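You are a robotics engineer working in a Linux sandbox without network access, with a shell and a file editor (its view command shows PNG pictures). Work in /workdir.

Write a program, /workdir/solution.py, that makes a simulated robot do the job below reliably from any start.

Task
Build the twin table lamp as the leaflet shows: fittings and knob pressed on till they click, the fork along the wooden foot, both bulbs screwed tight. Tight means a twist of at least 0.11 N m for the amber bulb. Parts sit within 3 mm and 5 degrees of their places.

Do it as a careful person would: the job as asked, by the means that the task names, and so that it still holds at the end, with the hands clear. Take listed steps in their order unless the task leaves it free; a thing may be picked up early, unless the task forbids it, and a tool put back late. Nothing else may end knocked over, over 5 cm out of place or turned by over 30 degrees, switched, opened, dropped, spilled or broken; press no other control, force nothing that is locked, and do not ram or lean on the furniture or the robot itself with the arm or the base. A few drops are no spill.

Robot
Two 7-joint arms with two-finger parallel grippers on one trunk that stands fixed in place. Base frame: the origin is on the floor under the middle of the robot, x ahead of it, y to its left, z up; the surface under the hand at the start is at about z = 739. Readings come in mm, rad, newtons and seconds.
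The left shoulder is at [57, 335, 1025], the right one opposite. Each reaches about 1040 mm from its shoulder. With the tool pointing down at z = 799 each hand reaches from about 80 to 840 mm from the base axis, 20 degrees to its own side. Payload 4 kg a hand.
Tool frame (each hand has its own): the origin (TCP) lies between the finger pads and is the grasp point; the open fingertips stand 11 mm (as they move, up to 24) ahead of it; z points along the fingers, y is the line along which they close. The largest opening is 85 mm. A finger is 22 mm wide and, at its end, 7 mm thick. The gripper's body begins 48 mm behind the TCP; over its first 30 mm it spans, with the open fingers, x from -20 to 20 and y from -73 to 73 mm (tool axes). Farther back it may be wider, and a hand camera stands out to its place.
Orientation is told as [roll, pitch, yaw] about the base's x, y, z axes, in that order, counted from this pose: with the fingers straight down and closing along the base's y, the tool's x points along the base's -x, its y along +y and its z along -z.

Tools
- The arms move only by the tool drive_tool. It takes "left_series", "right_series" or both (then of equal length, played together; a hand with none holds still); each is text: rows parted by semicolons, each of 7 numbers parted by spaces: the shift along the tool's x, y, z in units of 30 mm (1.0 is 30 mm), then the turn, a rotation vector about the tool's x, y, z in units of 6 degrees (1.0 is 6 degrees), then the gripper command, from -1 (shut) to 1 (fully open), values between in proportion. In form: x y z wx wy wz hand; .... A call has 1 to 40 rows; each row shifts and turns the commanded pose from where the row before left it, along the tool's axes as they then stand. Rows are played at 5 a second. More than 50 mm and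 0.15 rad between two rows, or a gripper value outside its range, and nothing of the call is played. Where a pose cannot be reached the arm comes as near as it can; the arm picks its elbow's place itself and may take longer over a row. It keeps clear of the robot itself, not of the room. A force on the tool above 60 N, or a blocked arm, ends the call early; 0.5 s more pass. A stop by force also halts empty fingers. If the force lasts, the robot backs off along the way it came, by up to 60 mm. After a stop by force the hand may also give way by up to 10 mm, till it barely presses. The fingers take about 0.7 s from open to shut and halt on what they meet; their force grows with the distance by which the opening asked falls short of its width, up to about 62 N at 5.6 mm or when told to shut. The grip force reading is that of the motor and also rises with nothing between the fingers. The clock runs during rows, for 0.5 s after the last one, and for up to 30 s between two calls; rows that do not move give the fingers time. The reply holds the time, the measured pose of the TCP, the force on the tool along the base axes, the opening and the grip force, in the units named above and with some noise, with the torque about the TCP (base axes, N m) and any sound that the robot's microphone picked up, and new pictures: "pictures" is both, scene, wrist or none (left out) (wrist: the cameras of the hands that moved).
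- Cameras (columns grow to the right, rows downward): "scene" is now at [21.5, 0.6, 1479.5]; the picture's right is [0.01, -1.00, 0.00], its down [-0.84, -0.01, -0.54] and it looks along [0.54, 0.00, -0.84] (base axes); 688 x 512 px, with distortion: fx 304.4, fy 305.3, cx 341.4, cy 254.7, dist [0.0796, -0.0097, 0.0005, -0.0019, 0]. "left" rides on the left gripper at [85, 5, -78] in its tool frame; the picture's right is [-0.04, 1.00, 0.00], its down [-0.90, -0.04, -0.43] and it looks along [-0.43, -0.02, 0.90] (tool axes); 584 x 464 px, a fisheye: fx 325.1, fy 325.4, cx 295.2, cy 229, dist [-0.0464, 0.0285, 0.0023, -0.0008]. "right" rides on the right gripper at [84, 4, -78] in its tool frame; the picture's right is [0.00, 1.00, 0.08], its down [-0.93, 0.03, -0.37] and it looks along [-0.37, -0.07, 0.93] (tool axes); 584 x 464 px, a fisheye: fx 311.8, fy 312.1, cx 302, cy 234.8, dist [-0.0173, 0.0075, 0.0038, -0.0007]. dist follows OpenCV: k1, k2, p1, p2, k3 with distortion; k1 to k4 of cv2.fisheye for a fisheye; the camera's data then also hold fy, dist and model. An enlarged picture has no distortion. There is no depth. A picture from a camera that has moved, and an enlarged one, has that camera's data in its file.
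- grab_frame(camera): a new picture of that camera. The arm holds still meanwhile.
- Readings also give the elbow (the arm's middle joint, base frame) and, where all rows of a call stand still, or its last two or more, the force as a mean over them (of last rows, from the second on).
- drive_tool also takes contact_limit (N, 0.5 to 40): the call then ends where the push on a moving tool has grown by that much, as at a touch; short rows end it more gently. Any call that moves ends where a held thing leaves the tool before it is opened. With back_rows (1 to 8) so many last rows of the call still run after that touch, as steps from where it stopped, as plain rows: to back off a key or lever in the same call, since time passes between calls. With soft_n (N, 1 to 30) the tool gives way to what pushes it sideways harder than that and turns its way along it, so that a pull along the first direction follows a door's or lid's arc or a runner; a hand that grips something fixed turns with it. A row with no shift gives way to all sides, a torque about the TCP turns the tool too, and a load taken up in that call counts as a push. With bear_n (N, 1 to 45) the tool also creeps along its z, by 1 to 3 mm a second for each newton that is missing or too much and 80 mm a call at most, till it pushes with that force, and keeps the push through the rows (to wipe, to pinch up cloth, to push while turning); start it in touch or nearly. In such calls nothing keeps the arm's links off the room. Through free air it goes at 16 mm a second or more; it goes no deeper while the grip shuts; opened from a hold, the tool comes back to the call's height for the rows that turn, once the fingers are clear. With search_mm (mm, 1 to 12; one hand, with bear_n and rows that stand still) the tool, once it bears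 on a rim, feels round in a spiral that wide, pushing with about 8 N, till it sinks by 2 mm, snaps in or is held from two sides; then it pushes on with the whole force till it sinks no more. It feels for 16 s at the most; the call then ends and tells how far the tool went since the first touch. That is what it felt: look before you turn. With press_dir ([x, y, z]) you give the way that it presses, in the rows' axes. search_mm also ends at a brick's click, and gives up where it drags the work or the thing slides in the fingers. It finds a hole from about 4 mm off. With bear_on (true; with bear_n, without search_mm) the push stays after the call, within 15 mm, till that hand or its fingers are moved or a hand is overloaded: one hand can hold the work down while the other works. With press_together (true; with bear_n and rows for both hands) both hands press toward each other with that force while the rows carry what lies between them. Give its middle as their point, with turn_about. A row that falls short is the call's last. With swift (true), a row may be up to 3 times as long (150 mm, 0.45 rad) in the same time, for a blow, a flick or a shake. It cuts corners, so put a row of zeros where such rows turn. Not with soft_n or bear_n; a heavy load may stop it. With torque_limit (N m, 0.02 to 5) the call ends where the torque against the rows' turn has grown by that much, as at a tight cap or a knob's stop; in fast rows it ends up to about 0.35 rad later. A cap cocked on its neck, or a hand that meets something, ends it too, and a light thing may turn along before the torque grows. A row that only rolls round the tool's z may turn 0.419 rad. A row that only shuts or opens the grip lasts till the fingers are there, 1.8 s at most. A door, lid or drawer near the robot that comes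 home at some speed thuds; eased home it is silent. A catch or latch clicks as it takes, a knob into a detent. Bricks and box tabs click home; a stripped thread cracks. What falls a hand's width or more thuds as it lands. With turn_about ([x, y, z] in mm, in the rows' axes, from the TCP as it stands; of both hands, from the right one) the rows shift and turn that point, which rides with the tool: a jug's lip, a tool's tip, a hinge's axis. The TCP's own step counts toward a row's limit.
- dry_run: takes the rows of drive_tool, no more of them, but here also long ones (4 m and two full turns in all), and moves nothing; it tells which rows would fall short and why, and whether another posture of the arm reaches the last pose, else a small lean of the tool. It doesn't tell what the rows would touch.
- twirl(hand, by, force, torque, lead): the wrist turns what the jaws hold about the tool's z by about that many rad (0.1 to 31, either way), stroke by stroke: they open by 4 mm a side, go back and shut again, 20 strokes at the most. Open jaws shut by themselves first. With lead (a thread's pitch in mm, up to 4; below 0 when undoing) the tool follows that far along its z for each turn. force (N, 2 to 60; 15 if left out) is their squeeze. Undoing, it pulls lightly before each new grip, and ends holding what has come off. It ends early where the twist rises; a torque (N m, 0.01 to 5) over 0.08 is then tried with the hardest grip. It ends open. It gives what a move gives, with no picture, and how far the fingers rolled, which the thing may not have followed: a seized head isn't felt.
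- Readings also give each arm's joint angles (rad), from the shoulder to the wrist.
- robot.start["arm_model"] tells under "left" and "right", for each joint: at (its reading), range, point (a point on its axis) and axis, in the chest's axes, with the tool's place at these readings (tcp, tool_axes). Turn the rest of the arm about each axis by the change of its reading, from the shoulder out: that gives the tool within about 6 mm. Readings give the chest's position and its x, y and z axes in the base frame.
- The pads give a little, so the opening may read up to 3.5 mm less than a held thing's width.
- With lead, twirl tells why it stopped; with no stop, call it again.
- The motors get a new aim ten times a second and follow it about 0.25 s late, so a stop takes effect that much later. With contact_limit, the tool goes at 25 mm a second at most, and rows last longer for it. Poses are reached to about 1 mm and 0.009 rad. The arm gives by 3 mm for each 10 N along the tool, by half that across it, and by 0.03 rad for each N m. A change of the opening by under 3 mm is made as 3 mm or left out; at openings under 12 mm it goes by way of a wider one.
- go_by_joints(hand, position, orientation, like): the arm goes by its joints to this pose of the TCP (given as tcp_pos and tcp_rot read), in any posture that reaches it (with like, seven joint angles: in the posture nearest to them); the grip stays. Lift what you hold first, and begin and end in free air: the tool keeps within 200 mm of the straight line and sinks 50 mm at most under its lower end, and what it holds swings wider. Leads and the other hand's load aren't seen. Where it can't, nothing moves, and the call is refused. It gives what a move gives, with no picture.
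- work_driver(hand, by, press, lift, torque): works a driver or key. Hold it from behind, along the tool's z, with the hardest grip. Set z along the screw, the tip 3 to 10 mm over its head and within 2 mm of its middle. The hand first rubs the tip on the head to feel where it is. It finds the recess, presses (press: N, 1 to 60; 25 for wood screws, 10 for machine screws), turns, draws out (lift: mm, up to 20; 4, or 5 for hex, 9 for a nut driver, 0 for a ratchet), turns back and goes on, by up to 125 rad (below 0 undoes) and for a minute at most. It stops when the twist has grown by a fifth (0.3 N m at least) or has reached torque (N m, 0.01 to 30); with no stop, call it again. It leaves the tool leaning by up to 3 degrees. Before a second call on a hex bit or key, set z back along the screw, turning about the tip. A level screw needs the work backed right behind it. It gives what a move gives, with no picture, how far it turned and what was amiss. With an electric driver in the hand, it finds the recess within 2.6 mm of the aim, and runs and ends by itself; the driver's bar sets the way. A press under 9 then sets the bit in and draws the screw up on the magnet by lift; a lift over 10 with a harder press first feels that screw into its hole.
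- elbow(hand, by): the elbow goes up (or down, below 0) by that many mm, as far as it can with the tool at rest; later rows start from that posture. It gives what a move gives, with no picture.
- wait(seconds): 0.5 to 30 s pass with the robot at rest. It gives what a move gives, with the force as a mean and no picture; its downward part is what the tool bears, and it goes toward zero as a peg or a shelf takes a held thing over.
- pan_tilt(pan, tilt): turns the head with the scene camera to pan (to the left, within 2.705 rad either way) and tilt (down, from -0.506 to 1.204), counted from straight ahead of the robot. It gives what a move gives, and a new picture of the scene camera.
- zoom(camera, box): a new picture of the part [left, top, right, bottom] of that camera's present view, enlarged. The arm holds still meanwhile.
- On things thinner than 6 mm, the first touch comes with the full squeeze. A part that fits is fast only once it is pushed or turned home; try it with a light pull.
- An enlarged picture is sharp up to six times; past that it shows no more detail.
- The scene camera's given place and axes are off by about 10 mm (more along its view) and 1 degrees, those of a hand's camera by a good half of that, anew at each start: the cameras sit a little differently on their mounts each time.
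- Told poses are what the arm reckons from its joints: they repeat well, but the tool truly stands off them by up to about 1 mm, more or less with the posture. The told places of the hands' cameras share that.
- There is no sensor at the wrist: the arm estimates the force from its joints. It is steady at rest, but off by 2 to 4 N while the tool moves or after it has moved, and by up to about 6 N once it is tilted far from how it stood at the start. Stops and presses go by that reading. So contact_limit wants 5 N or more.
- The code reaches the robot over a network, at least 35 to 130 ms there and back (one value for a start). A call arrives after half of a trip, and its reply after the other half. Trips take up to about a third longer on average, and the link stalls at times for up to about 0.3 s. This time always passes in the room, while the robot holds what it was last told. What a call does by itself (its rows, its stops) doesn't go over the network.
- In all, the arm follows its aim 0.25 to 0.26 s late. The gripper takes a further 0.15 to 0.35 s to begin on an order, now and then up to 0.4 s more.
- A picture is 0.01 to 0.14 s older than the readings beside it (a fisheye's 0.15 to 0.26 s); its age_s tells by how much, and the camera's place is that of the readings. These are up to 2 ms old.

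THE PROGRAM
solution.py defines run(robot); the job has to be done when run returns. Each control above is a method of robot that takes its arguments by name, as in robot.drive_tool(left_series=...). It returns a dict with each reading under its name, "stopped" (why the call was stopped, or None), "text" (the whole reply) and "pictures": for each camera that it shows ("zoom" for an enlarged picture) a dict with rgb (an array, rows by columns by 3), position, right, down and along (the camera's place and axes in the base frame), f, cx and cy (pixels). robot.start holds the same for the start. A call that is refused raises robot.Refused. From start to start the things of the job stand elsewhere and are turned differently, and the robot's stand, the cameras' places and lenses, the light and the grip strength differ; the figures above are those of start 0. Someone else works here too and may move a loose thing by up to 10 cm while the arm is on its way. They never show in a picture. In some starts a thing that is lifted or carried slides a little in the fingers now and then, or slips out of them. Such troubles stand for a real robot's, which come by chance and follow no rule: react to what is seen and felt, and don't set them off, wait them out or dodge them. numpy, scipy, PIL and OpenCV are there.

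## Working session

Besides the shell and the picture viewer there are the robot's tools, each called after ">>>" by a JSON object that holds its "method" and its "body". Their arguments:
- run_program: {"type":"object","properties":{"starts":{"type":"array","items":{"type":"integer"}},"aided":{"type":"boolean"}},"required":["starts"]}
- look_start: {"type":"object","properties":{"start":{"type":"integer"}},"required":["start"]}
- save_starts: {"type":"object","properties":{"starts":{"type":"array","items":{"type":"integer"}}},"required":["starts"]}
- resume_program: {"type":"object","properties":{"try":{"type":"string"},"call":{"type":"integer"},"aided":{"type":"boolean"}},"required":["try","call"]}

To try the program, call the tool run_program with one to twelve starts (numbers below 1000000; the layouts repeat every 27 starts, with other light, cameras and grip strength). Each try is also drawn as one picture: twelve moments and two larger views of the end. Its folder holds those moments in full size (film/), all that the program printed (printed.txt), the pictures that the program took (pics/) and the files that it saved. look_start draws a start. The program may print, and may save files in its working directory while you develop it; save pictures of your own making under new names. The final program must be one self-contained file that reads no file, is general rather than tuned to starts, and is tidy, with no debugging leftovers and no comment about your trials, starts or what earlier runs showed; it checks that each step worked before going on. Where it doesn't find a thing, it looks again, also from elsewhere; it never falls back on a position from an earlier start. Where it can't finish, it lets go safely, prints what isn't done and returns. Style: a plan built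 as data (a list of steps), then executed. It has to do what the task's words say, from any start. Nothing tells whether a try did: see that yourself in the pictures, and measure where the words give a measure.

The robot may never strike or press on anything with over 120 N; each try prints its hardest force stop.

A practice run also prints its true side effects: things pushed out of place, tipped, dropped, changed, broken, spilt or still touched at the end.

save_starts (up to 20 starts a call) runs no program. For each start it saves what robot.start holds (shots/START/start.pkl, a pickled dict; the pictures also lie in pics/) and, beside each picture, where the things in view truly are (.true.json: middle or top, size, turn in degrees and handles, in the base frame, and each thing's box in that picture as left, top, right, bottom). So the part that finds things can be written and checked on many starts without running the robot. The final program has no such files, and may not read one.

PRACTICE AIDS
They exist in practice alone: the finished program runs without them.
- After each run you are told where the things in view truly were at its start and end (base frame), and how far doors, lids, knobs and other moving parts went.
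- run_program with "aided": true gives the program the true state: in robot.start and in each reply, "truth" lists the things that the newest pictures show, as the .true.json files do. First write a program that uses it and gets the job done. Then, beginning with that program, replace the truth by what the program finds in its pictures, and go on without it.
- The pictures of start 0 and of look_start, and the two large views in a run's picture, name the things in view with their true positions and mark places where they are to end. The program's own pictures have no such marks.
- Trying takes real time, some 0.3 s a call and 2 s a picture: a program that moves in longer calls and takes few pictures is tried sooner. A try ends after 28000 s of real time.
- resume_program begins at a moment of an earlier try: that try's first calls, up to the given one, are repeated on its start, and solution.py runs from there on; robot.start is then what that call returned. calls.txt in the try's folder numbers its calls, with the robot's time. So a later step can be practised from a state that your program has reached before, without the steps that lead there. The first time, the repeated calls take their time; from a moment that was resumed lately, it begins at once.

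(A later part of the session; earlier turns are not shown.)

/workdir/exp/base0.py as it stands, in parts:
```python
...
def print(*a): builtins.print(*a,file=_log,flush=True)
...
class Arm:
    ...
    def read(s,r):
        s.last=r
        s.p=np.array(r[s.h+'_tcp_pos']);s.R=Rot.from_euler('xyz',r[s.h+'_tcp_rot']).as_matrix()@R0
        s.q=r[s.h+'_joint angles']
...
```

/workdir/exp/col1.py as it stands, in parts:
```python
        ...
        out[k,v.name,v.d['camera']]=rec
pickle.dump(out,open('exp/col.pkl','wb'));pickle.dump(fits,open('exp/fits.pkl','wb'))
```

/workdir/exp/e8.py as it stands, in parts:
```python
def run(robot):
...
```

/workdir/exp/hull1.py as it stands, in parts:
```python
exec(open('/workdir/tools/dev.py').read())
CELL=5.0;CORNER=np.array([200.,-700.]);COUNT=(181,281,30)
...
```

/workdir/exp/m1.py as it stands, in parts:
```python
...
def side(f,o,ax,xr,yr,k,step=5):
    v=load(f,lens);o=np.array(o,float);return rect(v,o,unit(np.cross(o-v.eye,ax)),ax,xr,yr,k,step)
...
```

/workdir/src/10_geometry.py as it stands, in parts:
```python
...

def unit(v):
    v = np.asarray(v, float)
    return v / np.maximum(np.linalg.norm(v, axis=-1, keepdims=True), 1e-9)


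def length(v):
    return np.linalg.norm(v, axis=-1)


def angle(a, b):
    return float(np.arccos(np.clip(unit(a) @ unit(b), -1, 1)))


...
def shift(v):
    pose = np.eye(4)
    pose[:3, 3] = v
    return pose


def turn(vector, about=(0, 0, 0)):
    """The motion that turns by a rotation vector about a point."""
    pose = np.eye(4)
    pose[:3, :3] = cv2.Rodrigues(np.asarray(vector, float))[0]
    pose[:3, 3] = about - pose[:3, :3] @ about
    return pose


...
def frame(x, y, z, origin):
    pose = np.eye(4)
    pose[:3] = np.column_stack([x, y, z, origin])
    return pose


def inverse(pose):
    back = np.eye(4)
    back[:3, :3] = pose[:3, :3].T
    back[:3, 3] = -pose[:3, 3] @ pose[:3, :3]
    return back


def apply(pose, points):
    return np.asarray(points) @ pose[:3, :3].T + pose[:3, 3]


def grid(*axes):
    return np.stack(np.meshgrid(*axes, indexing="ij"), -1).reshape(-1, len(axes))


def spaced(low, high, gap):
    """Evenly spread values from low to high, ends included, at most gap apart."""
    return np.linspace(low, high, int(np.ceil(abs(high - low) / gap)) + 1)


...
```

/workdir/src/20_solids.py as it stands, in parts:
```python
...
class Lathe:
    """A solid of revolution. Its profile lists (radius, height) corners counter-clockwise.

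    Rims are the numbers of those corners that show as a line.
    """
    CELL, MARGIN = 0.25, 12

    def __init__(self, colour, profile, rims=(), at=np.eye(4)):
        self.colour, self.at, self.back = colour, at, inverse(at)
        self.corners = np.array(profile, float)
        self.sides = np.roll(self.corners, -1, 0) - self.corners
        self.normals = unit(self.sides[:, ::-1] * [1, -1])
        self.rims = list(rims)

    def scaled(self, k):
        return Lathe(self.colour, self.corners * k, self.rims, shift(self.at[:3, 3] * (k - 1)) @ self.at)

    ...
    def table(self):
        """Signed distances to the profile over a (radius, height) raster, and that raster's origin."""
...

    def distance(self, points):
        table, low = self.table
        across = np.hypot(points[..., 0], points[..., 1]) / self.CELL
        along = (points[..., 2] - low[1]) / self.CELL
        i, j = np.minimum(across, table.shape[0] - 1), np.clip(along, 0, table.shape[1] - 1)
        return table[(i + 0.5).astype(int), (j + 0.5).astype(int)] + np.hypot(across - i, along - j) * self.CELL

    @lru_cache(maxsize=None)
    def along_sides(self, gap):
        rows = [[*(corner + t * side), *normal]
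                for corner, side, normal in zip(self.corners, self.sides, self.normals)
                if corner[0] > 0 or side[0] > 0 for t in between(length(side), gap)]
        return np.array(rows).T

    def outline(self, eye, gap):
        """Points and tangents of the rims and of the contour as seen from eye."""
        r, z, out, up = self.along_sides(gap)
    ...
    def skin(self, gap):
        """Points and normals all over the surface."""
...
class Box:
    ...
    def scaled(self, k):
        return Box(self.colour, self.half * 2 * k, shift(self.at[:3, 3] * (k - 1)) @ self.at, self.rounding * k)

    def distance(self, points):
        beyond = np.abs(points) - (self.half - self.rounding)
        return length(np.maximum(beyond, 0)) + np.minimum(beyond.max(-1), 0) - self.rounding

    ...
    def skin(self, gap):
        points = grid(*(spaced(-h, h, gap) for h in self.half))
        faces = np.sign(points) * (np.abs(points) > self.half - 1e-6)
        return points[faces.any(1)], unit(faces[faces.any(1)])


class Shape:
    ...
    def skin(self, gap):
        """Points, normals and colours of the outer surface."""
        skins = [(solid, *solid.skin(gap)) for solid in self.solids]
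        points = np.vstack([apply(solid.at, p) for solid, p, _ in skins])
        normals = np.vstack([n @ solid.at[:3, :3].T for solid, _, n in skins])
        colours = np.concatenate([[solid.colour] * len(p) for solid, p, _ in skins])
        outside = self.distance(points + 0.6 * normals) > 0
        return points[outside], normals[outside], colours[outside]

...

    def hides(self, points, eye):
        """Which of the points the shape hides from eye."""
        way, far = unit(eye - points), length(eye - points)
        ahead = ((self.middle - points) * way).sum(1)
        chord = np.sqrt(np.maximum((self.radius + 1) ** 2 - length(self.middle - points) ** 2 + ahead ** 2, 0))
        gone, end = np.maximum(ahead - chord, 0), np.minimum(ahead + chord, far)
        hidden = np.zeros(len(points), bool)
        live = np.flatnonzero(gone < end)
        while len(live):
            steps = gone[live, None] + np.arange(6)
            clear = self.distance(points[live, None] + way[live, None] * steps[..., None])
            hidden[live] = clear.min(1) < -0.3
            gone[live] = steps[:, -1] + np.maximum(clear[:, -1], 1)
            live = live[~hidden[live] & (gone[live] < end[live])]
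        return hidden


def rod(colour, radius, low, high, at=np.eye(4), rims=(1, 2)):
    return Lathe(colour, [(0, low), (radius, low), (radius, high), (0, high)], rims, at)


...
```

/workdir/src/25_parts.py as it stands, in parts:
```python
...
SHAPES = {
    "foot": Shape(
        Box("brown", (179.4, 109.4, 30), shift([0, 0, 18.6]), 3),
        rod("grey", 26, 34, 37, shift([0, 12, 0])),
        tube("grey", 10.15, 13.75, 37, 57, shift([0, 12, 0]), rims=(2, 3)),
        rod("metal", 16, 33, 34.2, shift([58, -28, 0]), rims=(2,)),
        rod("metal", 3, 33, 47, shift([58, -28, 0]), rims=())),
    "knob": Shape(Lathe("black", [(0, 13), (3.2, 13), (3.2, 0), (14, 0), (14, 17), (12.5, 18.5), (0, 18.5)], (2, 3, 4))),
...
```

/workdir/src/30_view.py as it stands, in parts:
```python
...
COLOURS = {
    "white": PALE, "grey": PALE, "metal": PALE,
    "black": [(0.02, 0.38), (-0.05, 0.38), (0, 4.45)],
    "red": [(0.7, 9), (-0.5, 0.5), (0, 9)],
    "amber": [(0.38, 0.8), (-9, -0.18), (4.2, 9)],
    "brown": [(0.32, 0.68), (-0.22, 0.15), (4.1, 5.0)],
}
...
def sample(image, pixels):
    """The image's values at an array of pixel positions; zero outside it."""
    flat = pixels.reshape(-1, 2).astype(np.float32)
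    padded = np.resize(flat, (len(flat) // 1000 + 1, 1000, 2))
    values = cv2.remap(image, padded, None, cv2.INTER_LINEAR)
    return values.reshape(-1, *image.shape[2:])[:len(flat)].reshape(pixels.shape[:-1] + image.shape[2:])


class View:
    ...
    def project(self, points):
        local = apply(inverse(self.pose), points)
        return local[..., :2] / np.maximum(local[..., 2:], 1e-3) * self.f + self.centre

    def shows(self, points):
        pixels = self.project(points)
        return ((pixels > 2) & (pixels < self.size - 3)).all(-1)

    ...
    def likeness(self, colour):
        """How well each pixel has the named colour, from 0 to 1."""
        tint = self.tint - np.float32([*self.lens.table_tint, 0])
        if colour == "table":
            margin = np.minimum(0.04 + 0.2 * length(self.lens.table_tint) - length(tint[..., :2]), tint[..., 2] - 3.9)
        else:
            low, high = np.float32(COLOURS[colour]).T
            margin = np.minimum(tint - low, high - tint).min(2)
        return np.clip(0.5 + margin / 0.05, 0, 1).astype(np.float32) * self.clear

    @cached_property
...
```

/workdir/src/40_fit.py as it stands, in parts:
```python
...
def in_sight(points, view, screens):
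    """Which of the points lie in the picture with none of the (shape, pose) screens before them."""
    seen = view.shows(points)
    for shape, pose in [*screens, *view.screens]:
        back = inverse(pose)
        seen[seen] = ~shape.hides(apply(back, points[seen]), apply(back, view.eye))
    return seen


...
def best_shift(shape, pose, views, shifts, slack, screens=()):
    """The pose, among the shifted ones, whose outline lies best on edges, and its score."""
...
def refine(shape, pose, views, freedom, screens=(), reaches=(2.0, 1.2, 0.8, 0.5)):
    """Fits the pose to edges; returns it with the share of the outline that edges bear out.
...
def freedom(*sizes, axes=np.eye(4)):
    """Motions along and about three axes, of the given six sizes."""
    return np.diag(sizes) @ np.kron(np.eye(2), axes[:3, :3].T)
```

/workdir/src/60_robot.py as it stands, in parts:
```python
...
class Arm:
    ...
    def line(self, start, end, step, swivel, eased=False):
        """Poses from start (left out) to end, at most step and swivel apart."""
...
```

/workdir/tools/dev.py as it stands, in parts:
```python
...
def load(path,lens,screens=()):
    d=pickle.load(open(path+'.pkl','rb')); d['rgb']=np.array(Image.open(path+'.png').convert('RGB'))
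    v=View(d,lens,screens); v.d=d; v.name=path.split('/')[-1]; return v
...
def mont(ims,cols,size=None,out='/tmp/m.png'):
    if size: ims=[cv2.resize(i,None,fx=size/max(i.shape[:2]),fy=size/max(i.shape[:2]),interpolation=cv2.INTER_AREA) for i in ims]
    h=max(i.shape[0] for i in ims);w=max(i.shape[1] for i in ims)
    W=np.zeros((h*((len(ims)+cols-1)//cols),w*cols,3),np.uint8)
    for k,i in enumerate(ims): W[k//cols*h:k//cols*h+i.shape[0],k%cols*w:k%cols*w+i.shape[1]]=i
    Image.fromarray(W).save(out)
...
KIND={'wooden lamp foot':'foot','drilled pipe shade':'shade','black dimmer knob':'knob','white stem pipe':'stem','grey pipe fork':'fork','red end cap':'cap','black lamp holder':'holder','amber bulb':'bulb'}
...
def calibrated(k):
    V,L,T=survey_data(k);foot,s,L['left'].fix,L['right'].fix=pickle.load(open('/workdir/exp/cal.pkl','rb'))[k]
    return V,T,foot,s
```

View /tmp/m.png

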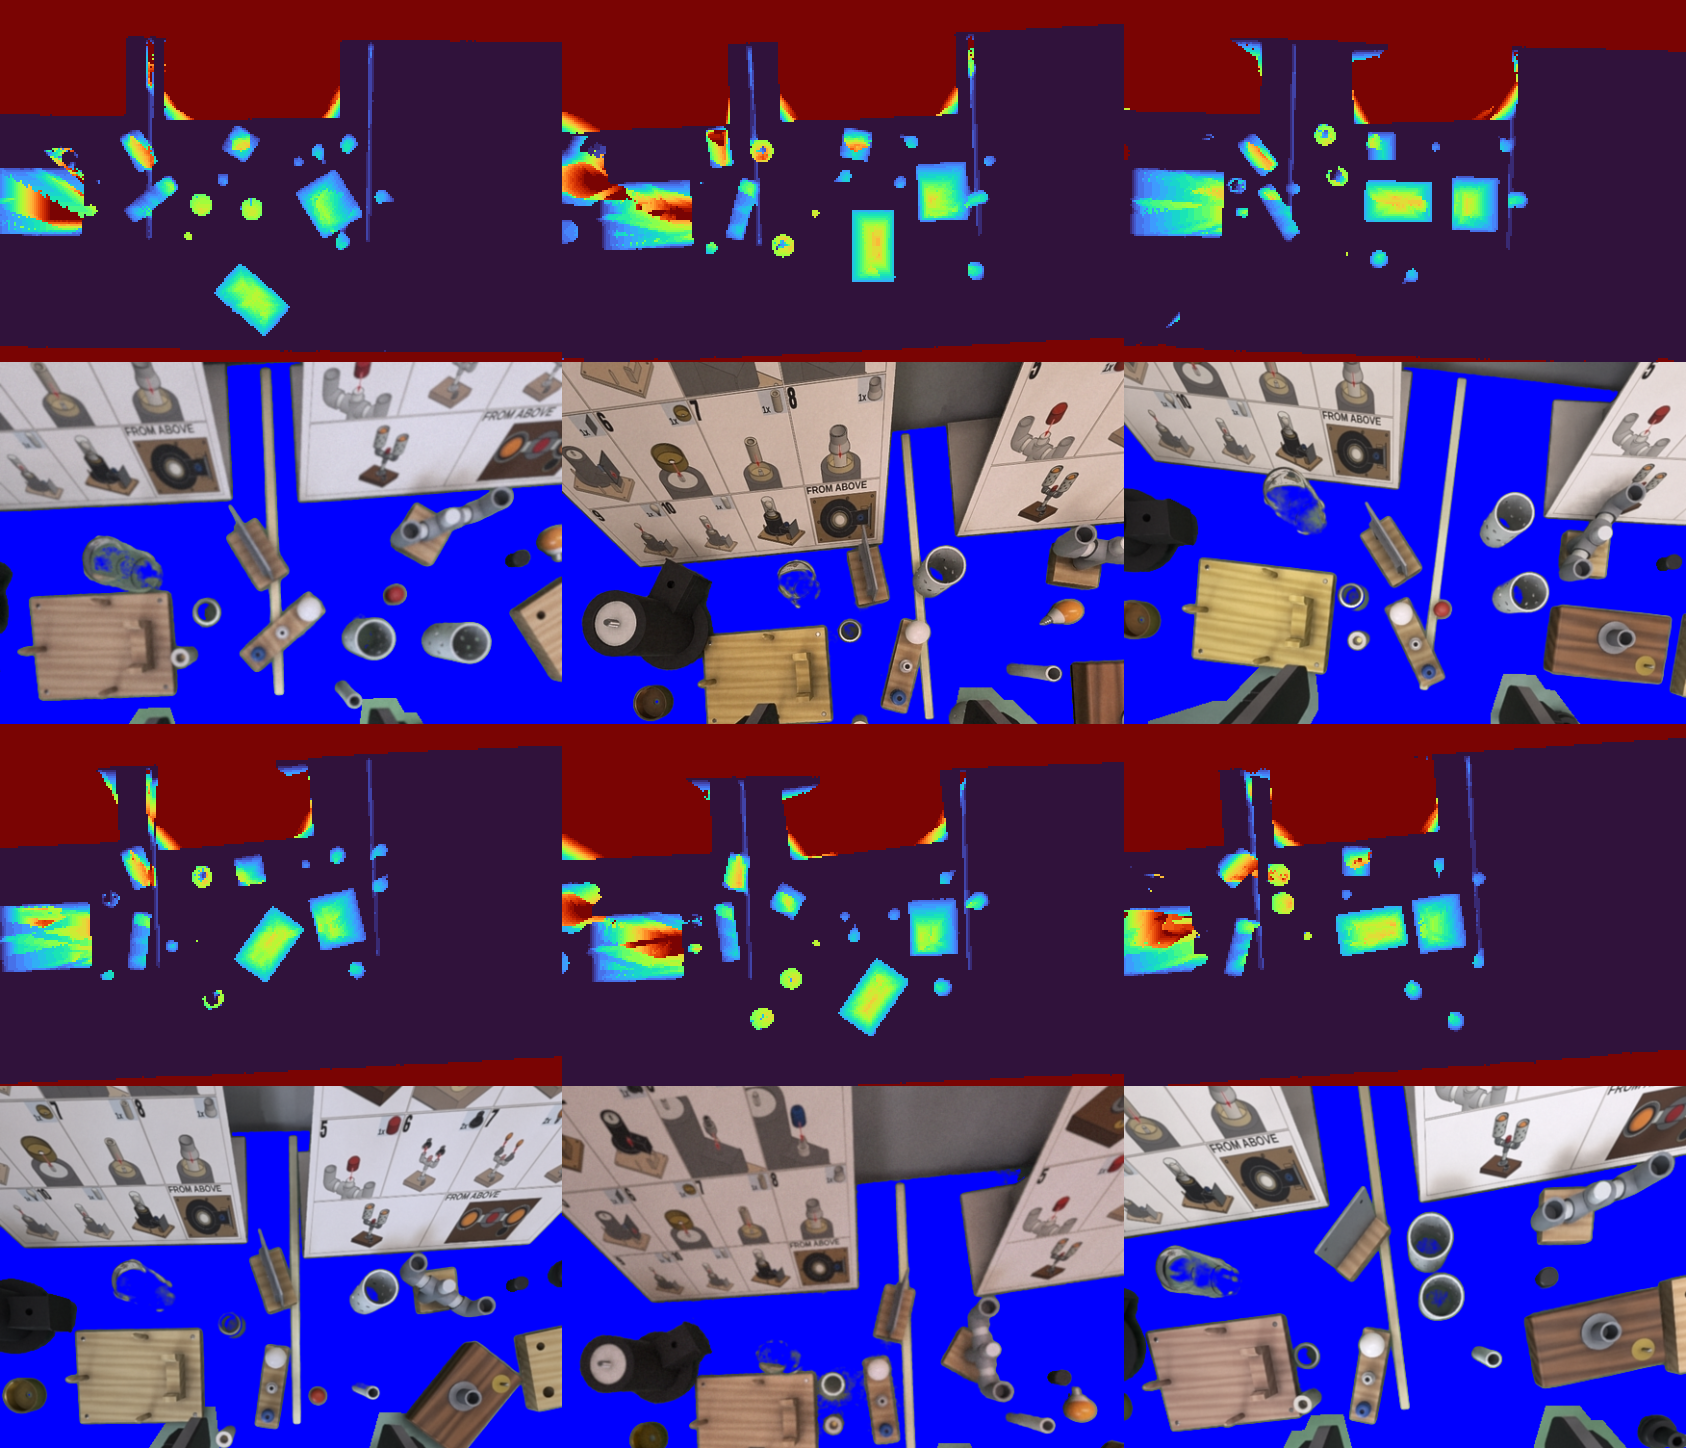

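```bash
cd /workdir && python3 - <<'E'
s=open('src/25_parts.py').read()
s=s.replace('rod("metal", 16, 33, 34.2','rod("brass", 16, 33, 34.2').replace('rod("metal", 3, 33, 47','rod("brass", 3, 33, 47')
s=s.rstrip()+'''

# The tilts, in degrees about its own x axis, at which each part can come to rest.
REST_TILTS = {"foot": (0,), "fork": (0, 90, 180), "shade": (0, 90), "holder": (0, 35, 114, 180), "bulb": (0, 71),
              "stem": (0, 90), "cap": (0, 90, 180), "knob": (0, 90, 180)}


def rest_turns(kind):
    """The ways in which a part can be turned when it lies loose."""
    return [turn(Z * yaw) @ turn(X * np.radians(tilt)) for tilt in REST_TILTS[kind]
            for yaw in (np.radians(np.arange(0, 360, 10)) if tilt % 180 or kind in ("foot", "fork") else [0])]


'''
open('src/25_parts.py','w').write(s)
s=open('src/30_view.py').read()
s=s.replace('''    "brown":''','''    "brass": [(0.1, 0.6), (-9, -0.05), (4.2, 9)],
    "brown":''')
open('src/30_view.py','w').write(s)
s=open('src/20_solids.py').read()
s=s.replace('''    def hides(self, points, eye):''','''    def lowest(self, pose):
        return float(apply(pose, self.skin(3)[0])[:, 2].min())

    def hides(self, points, eye):''')
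open('src/20_solids.py','w').write(s)
s=open('src/40_fit.py').read()
s+='''def colour_match(shape, pose, views, screens=()):
    """The share of the shape's visible surface that has its colour in the pictures."""
    points, normals, colours = shape.skin(4 if shape.radius < 50 else 7)
    points, normals = apply(pose, points), normals @ pose[:3, :3].T
    matches = [np.zeros(1)]
    for view in views:
        seen = (normals * unit(view.eye - points)).sum(1) > 0.3
        seen[seen] = in_sight(points[seen], view, [(shape, pose), *screens])
        matches += [sample(view.likeness(colour), view.project(points[seen & (colours == colour)]))
                    for colour in set(colours[seen])]
    return float(np.concatenate(matches).mean())


'''
open('src/40_fit.py','w').write(s)
s=open('src/30_view.py').read()
s=s.replace('''        tint = self.tint - np.float32([*self.lens.table_tint, 0])
        if colour == "table":
            margin = np.minimum(0.04 + 0.2 * length(self.lens.table_tint) - length(tint[..., :2]), tint[..., 2] - 3.9)
        else:
            low, high = np.float32(COLOURS[colour]).T
            margin = np.minimum(tint - low, high - tint).min(2)
        return np.clip(0.5 + margin / 0.05, 0, 1).astype(np.float32) * self.clear
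''','''        if colour not in self.fields:
            tint = self.tint - np.float32([*self.lens.table_tint, 0])
            if colour == "table":
                margin = np.minimum(0.03 + 0.2 * length(self.lens.table_tint) - length(tint[..., :2]), tint[..., 2] - 3.9)
            else:
                low, high = np.float32(COLOURS[colour]).T
                margin = np.minimum(tint - low, high - tint).min(2)
            self.fields[colour] = np.clip(0.5 + margin / 0.05, 0, 1).astype(np.float32) * self.clear
        return self.fields[colour]
''')
open('src/30_view.py','w').write(s)
E
cat > src/45_search.py <<'E'
# ---------------------------------------------------------------- searching the table

class Volume:
    """What wide pictures from many sides show of the space over the table, on a raster."""
    CELL, COUNT = 5.0, (181, 281, 32)

    def __init__(self, views, table):
        self.views, self.table = views, table
        self.corner = np.array([200, -700, table + self.CELL / 2])
        self.seen = self.gather([view.clear for view in views])
        self.shares = {}

    def gather(self, images):
        total = np.zeros(self.COUNT, np.float32)
        for view, image in zip(self.views, images):
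            camera = np.array([[view.f, 0, view.centre[0]], [0, view.f, view.centre[1]], Z]) @ inverse(view.pose)[:3]
            for level in range(self.COUNT[2]):
                plane = frame(Y * self.CELL, X * self.CELL, Z, self.corner + Z * self.CELL * level)[:, [0, 1, 3]]
                total[..., level] += cv2.warpPerspective(image, camera @ plane, self.COUNT[1::-1],
                                                         flags=cv2.INTER_LINEAR | cv2.WARP_INVERSE_MAP)
        return total

    def share(self, colour):
        """For each cell, the share of the pictures that show this colour there."""
        if colour not in self.shares:
            self.shares[colour] = self.gather([view.likeness(colour) for view in self.views]) / (self.seen + 0.5)
        return self.shares[colour]

    @cached_property
    def solid(self):
        """The cells through which hardly any picture shows the table, as far as they stand on it."""
        return np.cumprod(self.share("table") * (self.seen + 0.5) < 0.6 + 0.08 * self.seen, 2).astype(bool)

    @cached_property
    def backdrop(self):
        """Where the table ends or something as large as a leaflet covers it."""
        return ndimage.maximum_filter(ndimage.minimum_filter(self.solid[..., 0], 33), 35)

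    def heights(self):
        """How high things stand over each cell of the table. Tape is left out, and the leaflets lean back."""
        heights = self.solid.sum(2) * self.CELL
        heights = np.where(heights > 35, heights, ndimage.grey_opening(heights, 4))
        return np.where(self.backdrop, np.cumsum(self.backdrop, 0) * self.CELL * 1.6, heights)

    def hunches(self, kind, shape, screens):
        """Poses at which the part's colours fill its shape and end at its sides, best first."""
        points, normals, colours = shape.skin(5)
        step = len(points) // 150 + 1
        points, normals, colours = points[::step] - shape.middle, normals[::step], colours[::step]
        names, numbers, counts = np.unique(colours, return_inverse=True, return_counts=True)
        shares = np.pad([self.share(name) for name in names], [(0, 0)] + [(25, 25)] * 3, "edge")
        filled = ndimage.uniform_filter(self.share(names[counts.argmax()]), (int(shape.radius / 8), ) * 2 + (1,))
        cells = np.argwhere((filled[..., :20] > 0.35) & ~self.backdrop[..., None])
        for other, pose in screens:
            cells = cells[other.distance(apply(inverse(pose), self.corner + cells * self.CELL)) > 4]
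        strides = np.array(shares.strides) // shares.itemsize
        found = []
        for turned in rest_turns(kind):
            inner, outward = apply(turned, points - 2 * normals), normals @ turned[:3, :3].T
            sides = (np.abs(outward[:, 2]) < 0.7) & (shape.distance(points + shape.middle + 8 * normals) > 6)
            offsets = np.round(np.vstack([inner, (inner + 10 * outward)[sides]]) / self.CELL).astype(int) @ strides[1:]
            offsets += np.concatenate([numbers, numbers[sides]]) * strides[0]
            weights = np.concatenate([np.full(len(inner), 1 / len(inner)), np.full(sides.sum(), -1 / sides.sum())])
            rise = (cells[:, 2] + 0.5) * self.CELL + shape.lowest(turned @ shift(-shape.middle))
            here = cells[(rise > -5) & (rise < 40)]
            scores = shares.ravel()[((here + 25) @ strides[1:])[:, None] + offsets] @ weights.astype(np.float32)
            for _ in range(6):
                if len(scores) and scores.max() > 0.1:
                    best = here[scores.argmax()]
                    found.append((scores.max(), shift(self.corner + best * self.CELL) @ turned @ shift(-shape.middle)))
                    scores[length((here - best)[:, :2]) < 5] = 0
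        return [pose for _, pose in sorted(found, key=lambda hunch: -hunch[0])]

    def find(self, kind, shape, screens):
        """The pose of one more part of this kind, and how well the pictures bear it out."""
        spots = []
        for pose in self.hunches(kind, shape, screens):
            middle = apply(pose, shape.middle)
            spot = next((spot for spot in spots if length((apply(spot[0], shape.middle) - middle)[:2]) < 20), None)
            if spot is None:
                spots.append([pose])
            elif sum(abs(other[2, 2] - pose[2, 2]) < 0.01 for other in spot) < 4:
                spot.append(pose)
        best = None, 0.0
        for spot in spots[:5]:
            middle = apply(spot[0], shape.middle)
            views = [view for view in self.views if in_sight(middle[None], view, screens)[0]]
            views = sorted(views, key=lambda view: length(view.eye - middle))[:8]
            shifts = grid(*[spaced(-4, 4, 2)] * 3)
            rough = sorted((best_shift(shape, pose, views, shifts, 1.5) for pose in spot), key=lambda fit: -fit[1])
            for pose, _ in rough[:2] if views else []:
                pose, support = refine(shape, pose, views, freedom(3, 3, 3, 0, 0, 0.2), screens, (2, 1.2, 1))
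                merit = support * np.sqrt(colour_match(shape, pose, views, screens))
                if DEBUG: print('      ',kind,apply(pose,shape.middle),round(np.degrees(angle(pose[:3,2],Z))),round(_,2),round(support,2),round(merit,2))
                best = max(best, (pose, merit), key=lambda fit: fit[1])
        return best


E
cat > exp/det1.py <<'E'
exec(open('/workdir/tools/dev.py').read())
DEBUG=len(sys.argv)==2
for k in map(int,sys.argv[1:]):
    V,T,foot,s=calibrated(k);t0=time.time();S={n:v.scaled(s) for n,v in SHAPES.items()}
    G=grid(spaced(280,760,15),spaced(-450,450,15),[foot[2,3]])
    for L in {v.lens for v in V}:
        L.table_tint=np.median(np.vstack([sample(v.tint,v.project(G[in_sight(G,v,[])])) for v in V if v.lens is L]),0)[:2]
    vol=Volume(V,foot[2,3]);scr=[];line=[]
    for kind,n in [('foot',1),('fork',1),('shade',2),('holder',2),('bulb',2),('stem',1),('cap',1),('knob',1)]+[(q,-1) for q in list(REST_TILTS)[1:]]:
        for i in range(abs(n)):
            p,m=vol.find(kind,S[kind],scr)
            if n<0: line.append(f'{m:.2f}');continue
            c=apply(p,S[kind].middle);t=min([t for t in T if KIND.get(t['name'])==kind],key=lambda t:length(c-t['centre']))
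            e=length(c-t['centre']);dt=abs(np.degrees(angle(p[:3,2],Z))-t['tilt'])
            line.append(f"{kind[:3]} {m:.2f}/{e:.1f}"+(f' BAD{c}{dt:.0f}' if e>5 or dt>5 else ''));scr.append((S[kind],p))
    print(k,*line,round(time.time()-t0),flush=True)
E
export OMP_NUM_THREADS=1; (timeout 570 python3 exp/det1.py 0 1 2 3 31 5 > /tmp/a.txt 2>&1 &  timeout 570 python3 exp/det1.py 6 7 8 9 10 11 > /tmp/b.txt 2>&1; wait); cat /tmp/a.txt /tmp/b.txt
```

```text
0 foo 0.72/1.8 for 0.46/2.3 sha 0.69/2.6 sha 0.57/1.6 hol 0.54/1.4 hol 0.46/2.9 bul 0.51/1.8 bul 0.50/3.1 ste 0.18/352.1 BAD[715.03 518.43 750.65]90 cap 0.41/1.9 kno 0.59/2.8 0.18 0.53 0.45 0.19 0.20 0.24 0.45 95
1 foo 0.75/2.5 for 0.72/1.4 sha 0.87/0.3 sha 0.81/0.4 hol 0.67/0.6 hol 0.56/0.8 bul 0.68/0.7 bul 0.61/0.8 ste 0.28/53.1 BAD[617.98 158.36 763.69]90 cap 0.52/0.4 kno 0.51/269.2 BAD[520.66  -7.81 789.52]0 0.21 0.82 0.30 0.36 0.28 0.34 0.64 110
2 foo 0.56/2.5 for 0.75/1.2 sha 0.74/2.0 sha 0.76/1.2 hol 0.76/1.0 hol 0.71/1.0 bul 0.66/1.5 bul 0.58/2.3 ste 0.28/139.2 BAD[575.22 210.29 736.76]90 cap 0.52/1.1 kno 0.70/136.9 BAD[ 527.47 -166.24  771.06]0 0.22 0.75 0.35 0.32 0.33 0.19 0.64 119
3 foo 0.73/2.3 for 0.78/1.0 sha 0.87/1.2 sha 0.67/1.1 hol 0.71/1.0 hol 0.58/0.3 bul 0.71/1.0 bul 0.61/1.1 ste 0.26/166.6 BAD[574.3  409.55 778.22]90 cap 0.61/1.6 kno 0.84/0.4 0.19 0.63 0.41 0.37 0.23 0.38 0.77 109
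31 foo 0.82/2.6 for 0.78/1.8 sha 0.77/1.1 sha 0.77/1.0 hol 0.60/1.4 hol 0.57/0.5 bul 0.74/1.6 bul 0.65/1.0 ste 0.83/0.7 cap 0.65/0.8 kno 0.67/1.5 0.14 0.77 0.35 0.38 0.74 0.29 0.65 91
6 foo 0.73/3.0 for 0.66/1.7 sha 0.69/1.3 sha 0.65/1.3 hol 0.57/0.9 hol 0.54/1.0 bul 0.60/1.2 bul 0.48/0.9 ste 0.27/293.2 BAD[758.05 182.26 782.62]90 cap 0.41/4.5 BAD[630.8  277.95 746.  ]180 kno 0.71/1.9 0.27 0.68 0.38 0.31 0.27 0.41 0.56 98
7 foo 0.72/2.3 for 0.68/1.4 sha 0.74/0.5 sha 0.73/0.4 hol 0.47/2.1 hol 0.40/1.5 bul 0.59/3.3 bul 0.50/3.1 ste 0.77/0.9 cap 0.62/2.0 kno 0.76/2.1 0.15 0.68 0.33 0.24 0.29 0.33 0.50 95
8 foo 0.78/1.3 for 0.48/0.8 sha 0.86/0.6 sha 0.79/1.4 hol 0.68/1.0 hol 0.63/1.2 bul 0.63/1.1 bul 0.59/1.2 ste 0.78/1.7 cap 0.49/1.2 kno 0.71/409.7 BAD[700.79 -94.57 779.54]0 0.22 0.77 0.33 0.39 0.72 0.00 0.70 95
9 foo 0.52/3.3 for 0.52/1.2 sha 0.72/1.3 sha 0.63/1.1 hol 0.66/0.7 hol 0.55/1.4 bul 0.68/1.0 bul 0.56/2.0 ste 0.30/162.8 BAD[621.67 303.61 762.78]90 cap 0.49/1.7 kno 0.70/0.8 0.24 0.63 0.37 0.35 0.24 0.34 0.66 106
10 foo 0.56/3.0 for 0.74/1.1 sha 0.83/1.4 sha 0.71/0.8 hol 0.65/0.5 hol 0.61/0.6 bul 0.46/2.4 bul 0.43/1.5 ste 0.23/137.7 BAD[702.38 199.31 762.85]0 cap 0.48/1.7 kno 0.72/1.0 0.33 0.69 0.40 0.28 0.17 0.32 0.60 102
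```

```bash
cd /workdir && cat >> tools/dev.py <<'E'
def tinted(k):
    V,T,foot,s=calibrated(k)
    G=grid(spaced(280,760,15),spaced(-450,450,15),[foot[2,3]])
    for L in {v.lens for v in V}:
        L.table_tint=np.median(np.vstack([sample(v.tint,v.project(G[in_sight(G,v,[])])) for v in V if v.lens is L]),0)[:2]
    return V,T,foot,{n:v.scaled(s) for n,v in SHAPES.items()}
E
cat > exp/det2.py <<'E'
exec(open('/workdir/tools/dev.py').read())
DEBUG=False
import cProfile,pstats
for k in (0,1,10):
    V,T,foot,S=tinted(k);vol=Volume(V,foot[2,3]);fits=pickle.load(open('exp/fits.pkl','rb'))[k]
    scr=[(S[n],p) for n,p in fits if n!='stem'];p=[p for n,p in fits if n=='stem'][0];c=apply(p,S['stem'].middle)
    i=np.round((c-vol.corner)/5).astype(int);print(c,vol.share('white')[i[0],i[1]-4:i[1]+5,i[2]])
    H=vol.hunches('stem',S['stem'],scr);print([j for j,h in enumerate(H) if length(apply(h,S['stem'].middle)-c)<15],len(H))
cProfile.run("vol.find('holder',S['holder'],scr[:3]);vol.find('fork',S['fork'],scr[:3])",'/tmp/p');pstats.Stats('/tmp/p').sort_stats('cumtime').print_stats(14)
E
OMP_NUM_THREADS=1 python3 exp/det2.py | cut -c1-150 | grep -v '^$'
```

```text
[511.02 230.83 777.87] [0.22 0.5  0.86 0.97 0.97 0.97 0.96 0.65 0.34]
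[85] 219
[626.29 109.32 780.44] [0.44 0.76 0.93 0.92 0.87 0.93 0.94 0.71 0.39]
[213] 218
[565.03 202.62 770.54] [0.52 0.66 0.93 0.94 0.95 0.96 0.8  0.68 0.46]
[128] 218
Mon Jan  4 08:47:00 2027    /tmp/p
         4699463 function calls (4697135 primitive calls) in 29.050 seconds
   Ordered by: cumulative time
   List reduced from 257 to 14 due to restriction <14>
   ncalls  tottime  percall  cumtime  percall filename:lineno(function)
        1    0.000    0.000   29.050   29.050 {built-in method builtins.exec}
        1    0.000    0.000   29.049   29.049 <string>:1(<module>)
        2    0.003    0.002   29.049   14.525 /workdir/src/45_search.py:74(find)
     1226    0.059    0.000   15.827    0.013 /workdir/src/40_fit.py:12(seen_outline)
     1636    0.069    0.000   15.465    0.009 /workdir/src/40_fit.py:3(in_sight)
     5592    0.839    0.000   15.195    0.003 /workdir/src/20_solids.py:155(hides)
    15903    0.161    0.000   13.997    0.001 /workdir/src/20_solids.py:119(distance)
5230/2902    0.007    0.000   13.011    0.004 {built-in method builtins.sorted}
      112    0.001    0.000   13.006    0.116 /workdir/src/45_search.py:90(<genexpr>)
      102    0.438    0.004   13.006    0.128 /workdir/src/40_fit.py:21(best_shift)
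        2    5.331    2.666    8.307    4.154 /workdir/src/45_search.py:45(hunches)
   208070    6.827    0.000    6.827    0.000 {method 'reduce' of 'numpy.ufunc' objects}
       20    0.022    0.001    6.188    0.309 /workdir/src/40_fit.py:55(refine)
      510    0.001    0.000    6.148    0.012 /workdir/src/40_fit.py:62(<genexpr>)
```

```bash
cd /workdir && python3 - <<'E'
import re
s=open('src/10_geometry.py').read()
s=s.replace('''def unit(v):
    v = np.asarray(v, float)
    return v / np.maximum(np.linalg.norm(v, axis=-1, keepdims=True), 1e-9)


def length(v):
    return np.linalg.norm(v, axis=-1)
''','''def length(v):
    return np.sqrt(np.einsum("...i,...i", v, v))


def unit(v):
    return v / np.maximum(length(v), 1e-9)[..., None]
''')
open('src/10_geometry.py','w').write(s)
s=open('src/20_solids.py').read()
a=s.index('    @cached_property\n    def table(self):');b=s.index('    @lru_cache(maxsize=None)\n    def along_sides')
s=s[:a]+'''    def distance(self, points):
        across, along = np.hypot(points[:, 0], points[:, 1]) + 1e-4, points[:, 2] + 1e-4
        nearest, inside = np.full(len(points), np.inf), np.zeros(len(points), bool)
        for corner, (out, up) in zip(self.corners, self.sides):
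            r, z = across - corner[0], along - corner[1]
            if corner[0] > 0 or out > 0:
                part = np.clip((r * out + z * up) / (out ** 2 + up ** 2), 0, 1)
                nearest = np.minimum(nearest, (r - part * out) ** 2 + (z - part * up) ** 2)
            if up:
                inside ^= (z / up >= 0) & (z / up < 1) & (r < z / up * out)
        return np.sqrt(nearest) * np.where(inside, -1, 1)

'''+s[b:]
s=s.replace('''    """
    CELL, MARGIN = 0.25, 12
''','''    """
''')
s=s.replace('''    def distance(self, points):
        return np.min([solid.distance(apply(solid.back, points)) for solid in self.solids], 0)
''','''    def exact_distance(self, points):
        return np.min([solid.distance(apply(solid.back, points)) for solid in self.solids], 0)

    @cached_property
    def raster(self):
        """Signed distances on a raster round the shape, the raster's corner and its cell size."""
        points, cell = self.skin(3)[0], max(0.8, self.radius / 50)
        axes = [np.arange(low - 15, high + 15, cell) for low, high in zip(points.min(0), points.max(0))]
        return self.exact_distance(grid(*axes)).reshape([len(axis) for axis in axes]), points.min(0) - 15, cell

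    def distance(self, points):
        """How far the points lie outside the shape; far from it, the figure errs on the short side."""
        distances, corner, cell = self.raster
        cells = (points - corner) / cell
        within = np.clip(cells, 0, np.array(distances.shape) - 1)
        near = ndimage.map_coordinates(distances, np.moveaxis(within, -1, 0), order=1)
        return np.copysign(np.hypot(near, length(cells - within) * cell), near)
''')
s=s.replace("outside = self.distance(points + 0.6 * normals) > 0","outside = self.exact_distance(points + 0.6 * normals) > 0")
open('src/20_solids.py','w').write(s)
s=open('src/40_fit.py').read()
s=s.replace('''    for shape, pose in [*screens, *view.screens]:
        back = inverse(pose)
        seen[seen] = ~shape.hides(apply(back, points[seen]), apply(back, view.eye))
    return seen''','''    near_robot = sample(view.clear, view.project(points)) < 1
    for things, doubtful in ((screens, True), (view.screens, near_robot)):
        for shape, pose in things:
            back, asked = inverse(pose), seen & doubtful
            if asked.any():
                seen[asked] = ~shape.hides(apply(back, points[asked]), apply(back, view.eye))
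    return seen''')
open('src/40_fit.py','w').write(s)
s=open('src/45_search.py').read()
s=s.replace('''            sides = (np.abs(outward[:, 2]) < 0.7) & (shape.distance(points + shape.middle + 8 * normals) > 6)
''','''            sides = outer & (np.abs(outward[:, 2]) < 0.7)
''').replace('''        found = []
        for turned''','''        outer = ((points * normals).sum(1) > 0) & (shape.distance(points + shape.middle + 8 * normals) > 6)
        found = []
        for turned''')
s=s.replace('''        for pose in self.hunches(kind, shape, screens):
            middle''','''        for pose in self.hunches(kind, shape, screens):
            if overlaps(shape, pose, screens):
                continue
            middle''')
s=s.replace('''                if DEBUG''','''                merit *= (not overlaps(shape, pose, screens)) * (1 if kind == "fork" or abs(shape.lowest(pose) - self.table) < 4 else 0.8)
                if DEBUG''')
s=s.replace('''class Volume:''','''def overlaps(shape, pose, things):
    """Whether much of the shape lies in or on one of the (shape, pose) things."""
    points = apply(pose, shape.skin(5)[0])
    return any(np.mean(other.distance(apply(inverse(at), points)) < 3) > 0.3 for other, at in things)


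class Volume:''')
open('src/45_search.py','w').write(s)
E
export OMP_NUM_THREADS=1; (timeout 570 python3 exp/det1.py 0 1 2 3 31 5 > /tmp/a.txt 2>&1 &  timeout 570 python3 exp/det1.py 6 7 8 9 10 11 > /tmp/b.txt 2>&1; wait); cat /tmp/a.txt /tmp/b.txt
```

```text
0 foo 0.71/1.8 for 0.46/2.2 sha 0.69/2.5 sha 0.57/1.6 hol 0.55/1.4 hol 0.46/2.9 bul 0.52/3.0 bul 0.50/1.8 ste 0.21/186.3 BAD[583.79  62.25 749.77]90 cap 0.41/1.9 kno 0.59/2.8 0.17 0.18 0.26 0.19 0.17 0.17 0.35 60
1 foo 0.60/2.6 for 0.73/1.3 sha 0.87/0.3 sha 0.58/1.9 hol 0.67/0.6 hol 0.57/0.8 bul 0.67/0.6 bul 0.60/0.8 ste 0.18/163.5 BAD[753.09 211.54 762.98]90 cap 0.53/0.4 kno 0.54/1.3 BAD[615.77 240.65 749.78]180 0.19 0.24 0.27 0.19 0.16 0.23 0.24 59
2 foo 0.78/1.0 for 0.75/1.2 sha 0.74/2.0 sha 0.72/1.4 hol 0.76/1.0 hol 0.71/1.0 bul 0.66/1.5 bul 0.58/2.3 ste 0.28/136.8 BAD[575.04 209.66 744.97]90 cap 0.53/1.2 kno 0.64/2.3 0.21 0.29 0.26 0.30 0.21 0.22 0.32 71
3 foo 0.73/2.3 for 0.77/1.0 sha 0.87/1.2 sha 0.67/1.1 hol 0.71/1.0 hol 0.58/0.3 bul 0.71/1.0 bul 0.61/1.1 ste 0.19/227.1 BAD[795.82 278.87 762.1 ]90 cap 0.62/1.6 kno 0.84/0.4 0.17 0.25 0.24 0.33 0.19 0.20 0.25 73
31 foo 0.67/2.3 for 0.78/1.4 sha 0.77/1.2 sha 0.76/1.6 hol 0.60/1.4 hol 0.56/0.7 bul 0.75/1.5 bul 0.65/0.9 ste 0.83/0.7 cap 0.65/0.8 kno 0.67/1.5 0.14 0.14 0.23 0.17 0.17 0.00 0.24 61
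5 foo 0.40/3.2 for 0.73/1.7 sha 0.78/1.5 sha 0.72/1.0 hol 0.50/1.9 hol 0.49/1.5 bul 0.71/1.5 bul 0.58/0.4 ste 0.32/262.9 BAD[ 829.65 -138.57  749.96]90 cap 0.46/2.3 kno 0.68/1.3 0.14 0.16 0.27 0.08 0.18 0.00 0.24 58
6 foo 0.73/3.0 for 0.66/1.7 sha 0.68/1.3 sha 0.63/4.2 hol 0.58/1.0 hol 0.53/0.9 bul 0.59/1.2 bul 0.48/0.9 ste 0.24/334.0 BAD[795.55  88.56 763.94]90 cap 0.40/1.1 kno 0.72/1.9 0.26 0.20 0.09 0.16 0.20 0.20 0.22 56
7 foo 0.69/2.5 for 0.65/1.2 sha 0.75/0.5 sha 0.73/0.6 hol 0.47/2.1 hol 0.40/1.5 bul 0.59/3.2 bul 0.50/3.1 ste 0.76/0.9 cap 0.61/2.0 kno 0.76/2.0 0.16 0.18 0.20 0.20 0.28 0.00 0.30 56
8 foo 0.78/1.3 for 0.47/0.3 sha 0.86/0.6 sha 0.79/1.4 hol 0.69/1.0 hol 0.63/1.2 bul 0.63/1.0 bul 0.59/1.2 ste 0.76/1.5 cap 0.50/1.3 kno 0.70/1.2 0.22 0.24 0.26 0.21 0.24 0.00 0.42 58
9 foo 0.42/3.5 for 0.52/1.8 sha 0.74/1.3 sha 0.63/3.6 hol 0.66/0.7 hol 0.55/1.4 bul 0.68/1.0 bul 0.57/2.0 ste 0.17/91.9 BAD[737.03 170.37 791.04]90 cap 0.49/1.7 kno 0.71/0.8 0.22 0.29 0.26 0.23 0.17 0.23 0.25 63
10 foo 0.44/3.8 for 0.74/1.1 sha 0.83/1.4 sha 0.71/0.8 hol 0.66/0.6 hol 0.61/0.5 bul 0.46/2.4 bul 0.42/1.5 ste 0.17/225.3 BAD[735.02 350.46 781.66]90 cap 0.49/1.7 kno 0.72/1.0 0.26 0.20 0.22 0.18 0.16 0.24 0.30 68
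11 foo 0.37/5.1 BAD[419.81 -75.73 762.93]0 for 0.56/1.4 sha 0.65/1.2 sha 0.51/2.6 hol 0.54/1.3 hol 0.48/0.5 bul 0.63/1.2 bul 0.61/1.7 ste 0.19/124.6 BAD[460.67 143.31 739.67]90 cap 0.58/1.0 kno 0.68/0.4 0.16 0.15 0.18 0.31 0.16 0.17 0.28 56
```

```bash
cd /workdir && cat > exp/det2.py <<'E'
exec(open('/workdir/tools/dev.py').read())
DEBUG=True
exec(open('src/45_search.py').read().replace("        return [pose for _, pose in sorted","        self.found=sorted(found,key=lambda h:-h[0])\n        return [pose for _, pose in sorted"))
ims=[]
for k in (0,1,10):
    V,T,foot,S=tinted(k);vol=Volume(V,foot[2,3]);fits=pickle.load(open('exp/fits.pkl','rb'))[k]
    scr=[(S[n],p) for n,p in fits if n!='stem'];p=[p for n,p in fits if n=='stem'][0];c=apply(p,S['stem'].middle)
    H=vol.hunches('stem',S['stem'],scr);print([(j,round(float(s),2),round(h[2,2],1)) for j,(s,h) in enumerate(vol.found) if length(apply(h,S['stem'].middle)-c)<15 or j<2],len(H))
    for v in sorted(V,key=lambda v:length(v.eye-c)+1000*(not v.shows(c)))[:3]:
        u=v.project(c);cr=lambda im:cv2.resize(cv2.getRectSubPix(im,(90,90),tuple(u)),None,fx=3,fy=3)
        ims+=[cr(v.rgb),cr(np.dstack([v.likeness('white'),v.likeness('table'),v.likeness('black')]).__mul__(255).astype(np.uint8))]
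mont(ims,6)
E
OMP_NUM_THREADS=1 python3 exp/det2.py
```

```text
[(0, 0.61, np.float64(0.0)), (1, 0.6, np.float64(0.0)), (192, 0.43, np.float64(1.0))] 222
[(0, 0.56, np.float64(0.0)), (1, 0.56, np.float64(0.0)), (216, 0.28, np.float64(1.0))] 222
[(0, 0.58, np.float64(0.0)), (1, 0.57, np.float64(0.0)), (127, 0.43, np.float64(1.0)), (198, 0.4, np.float64(0.0))] 222
```

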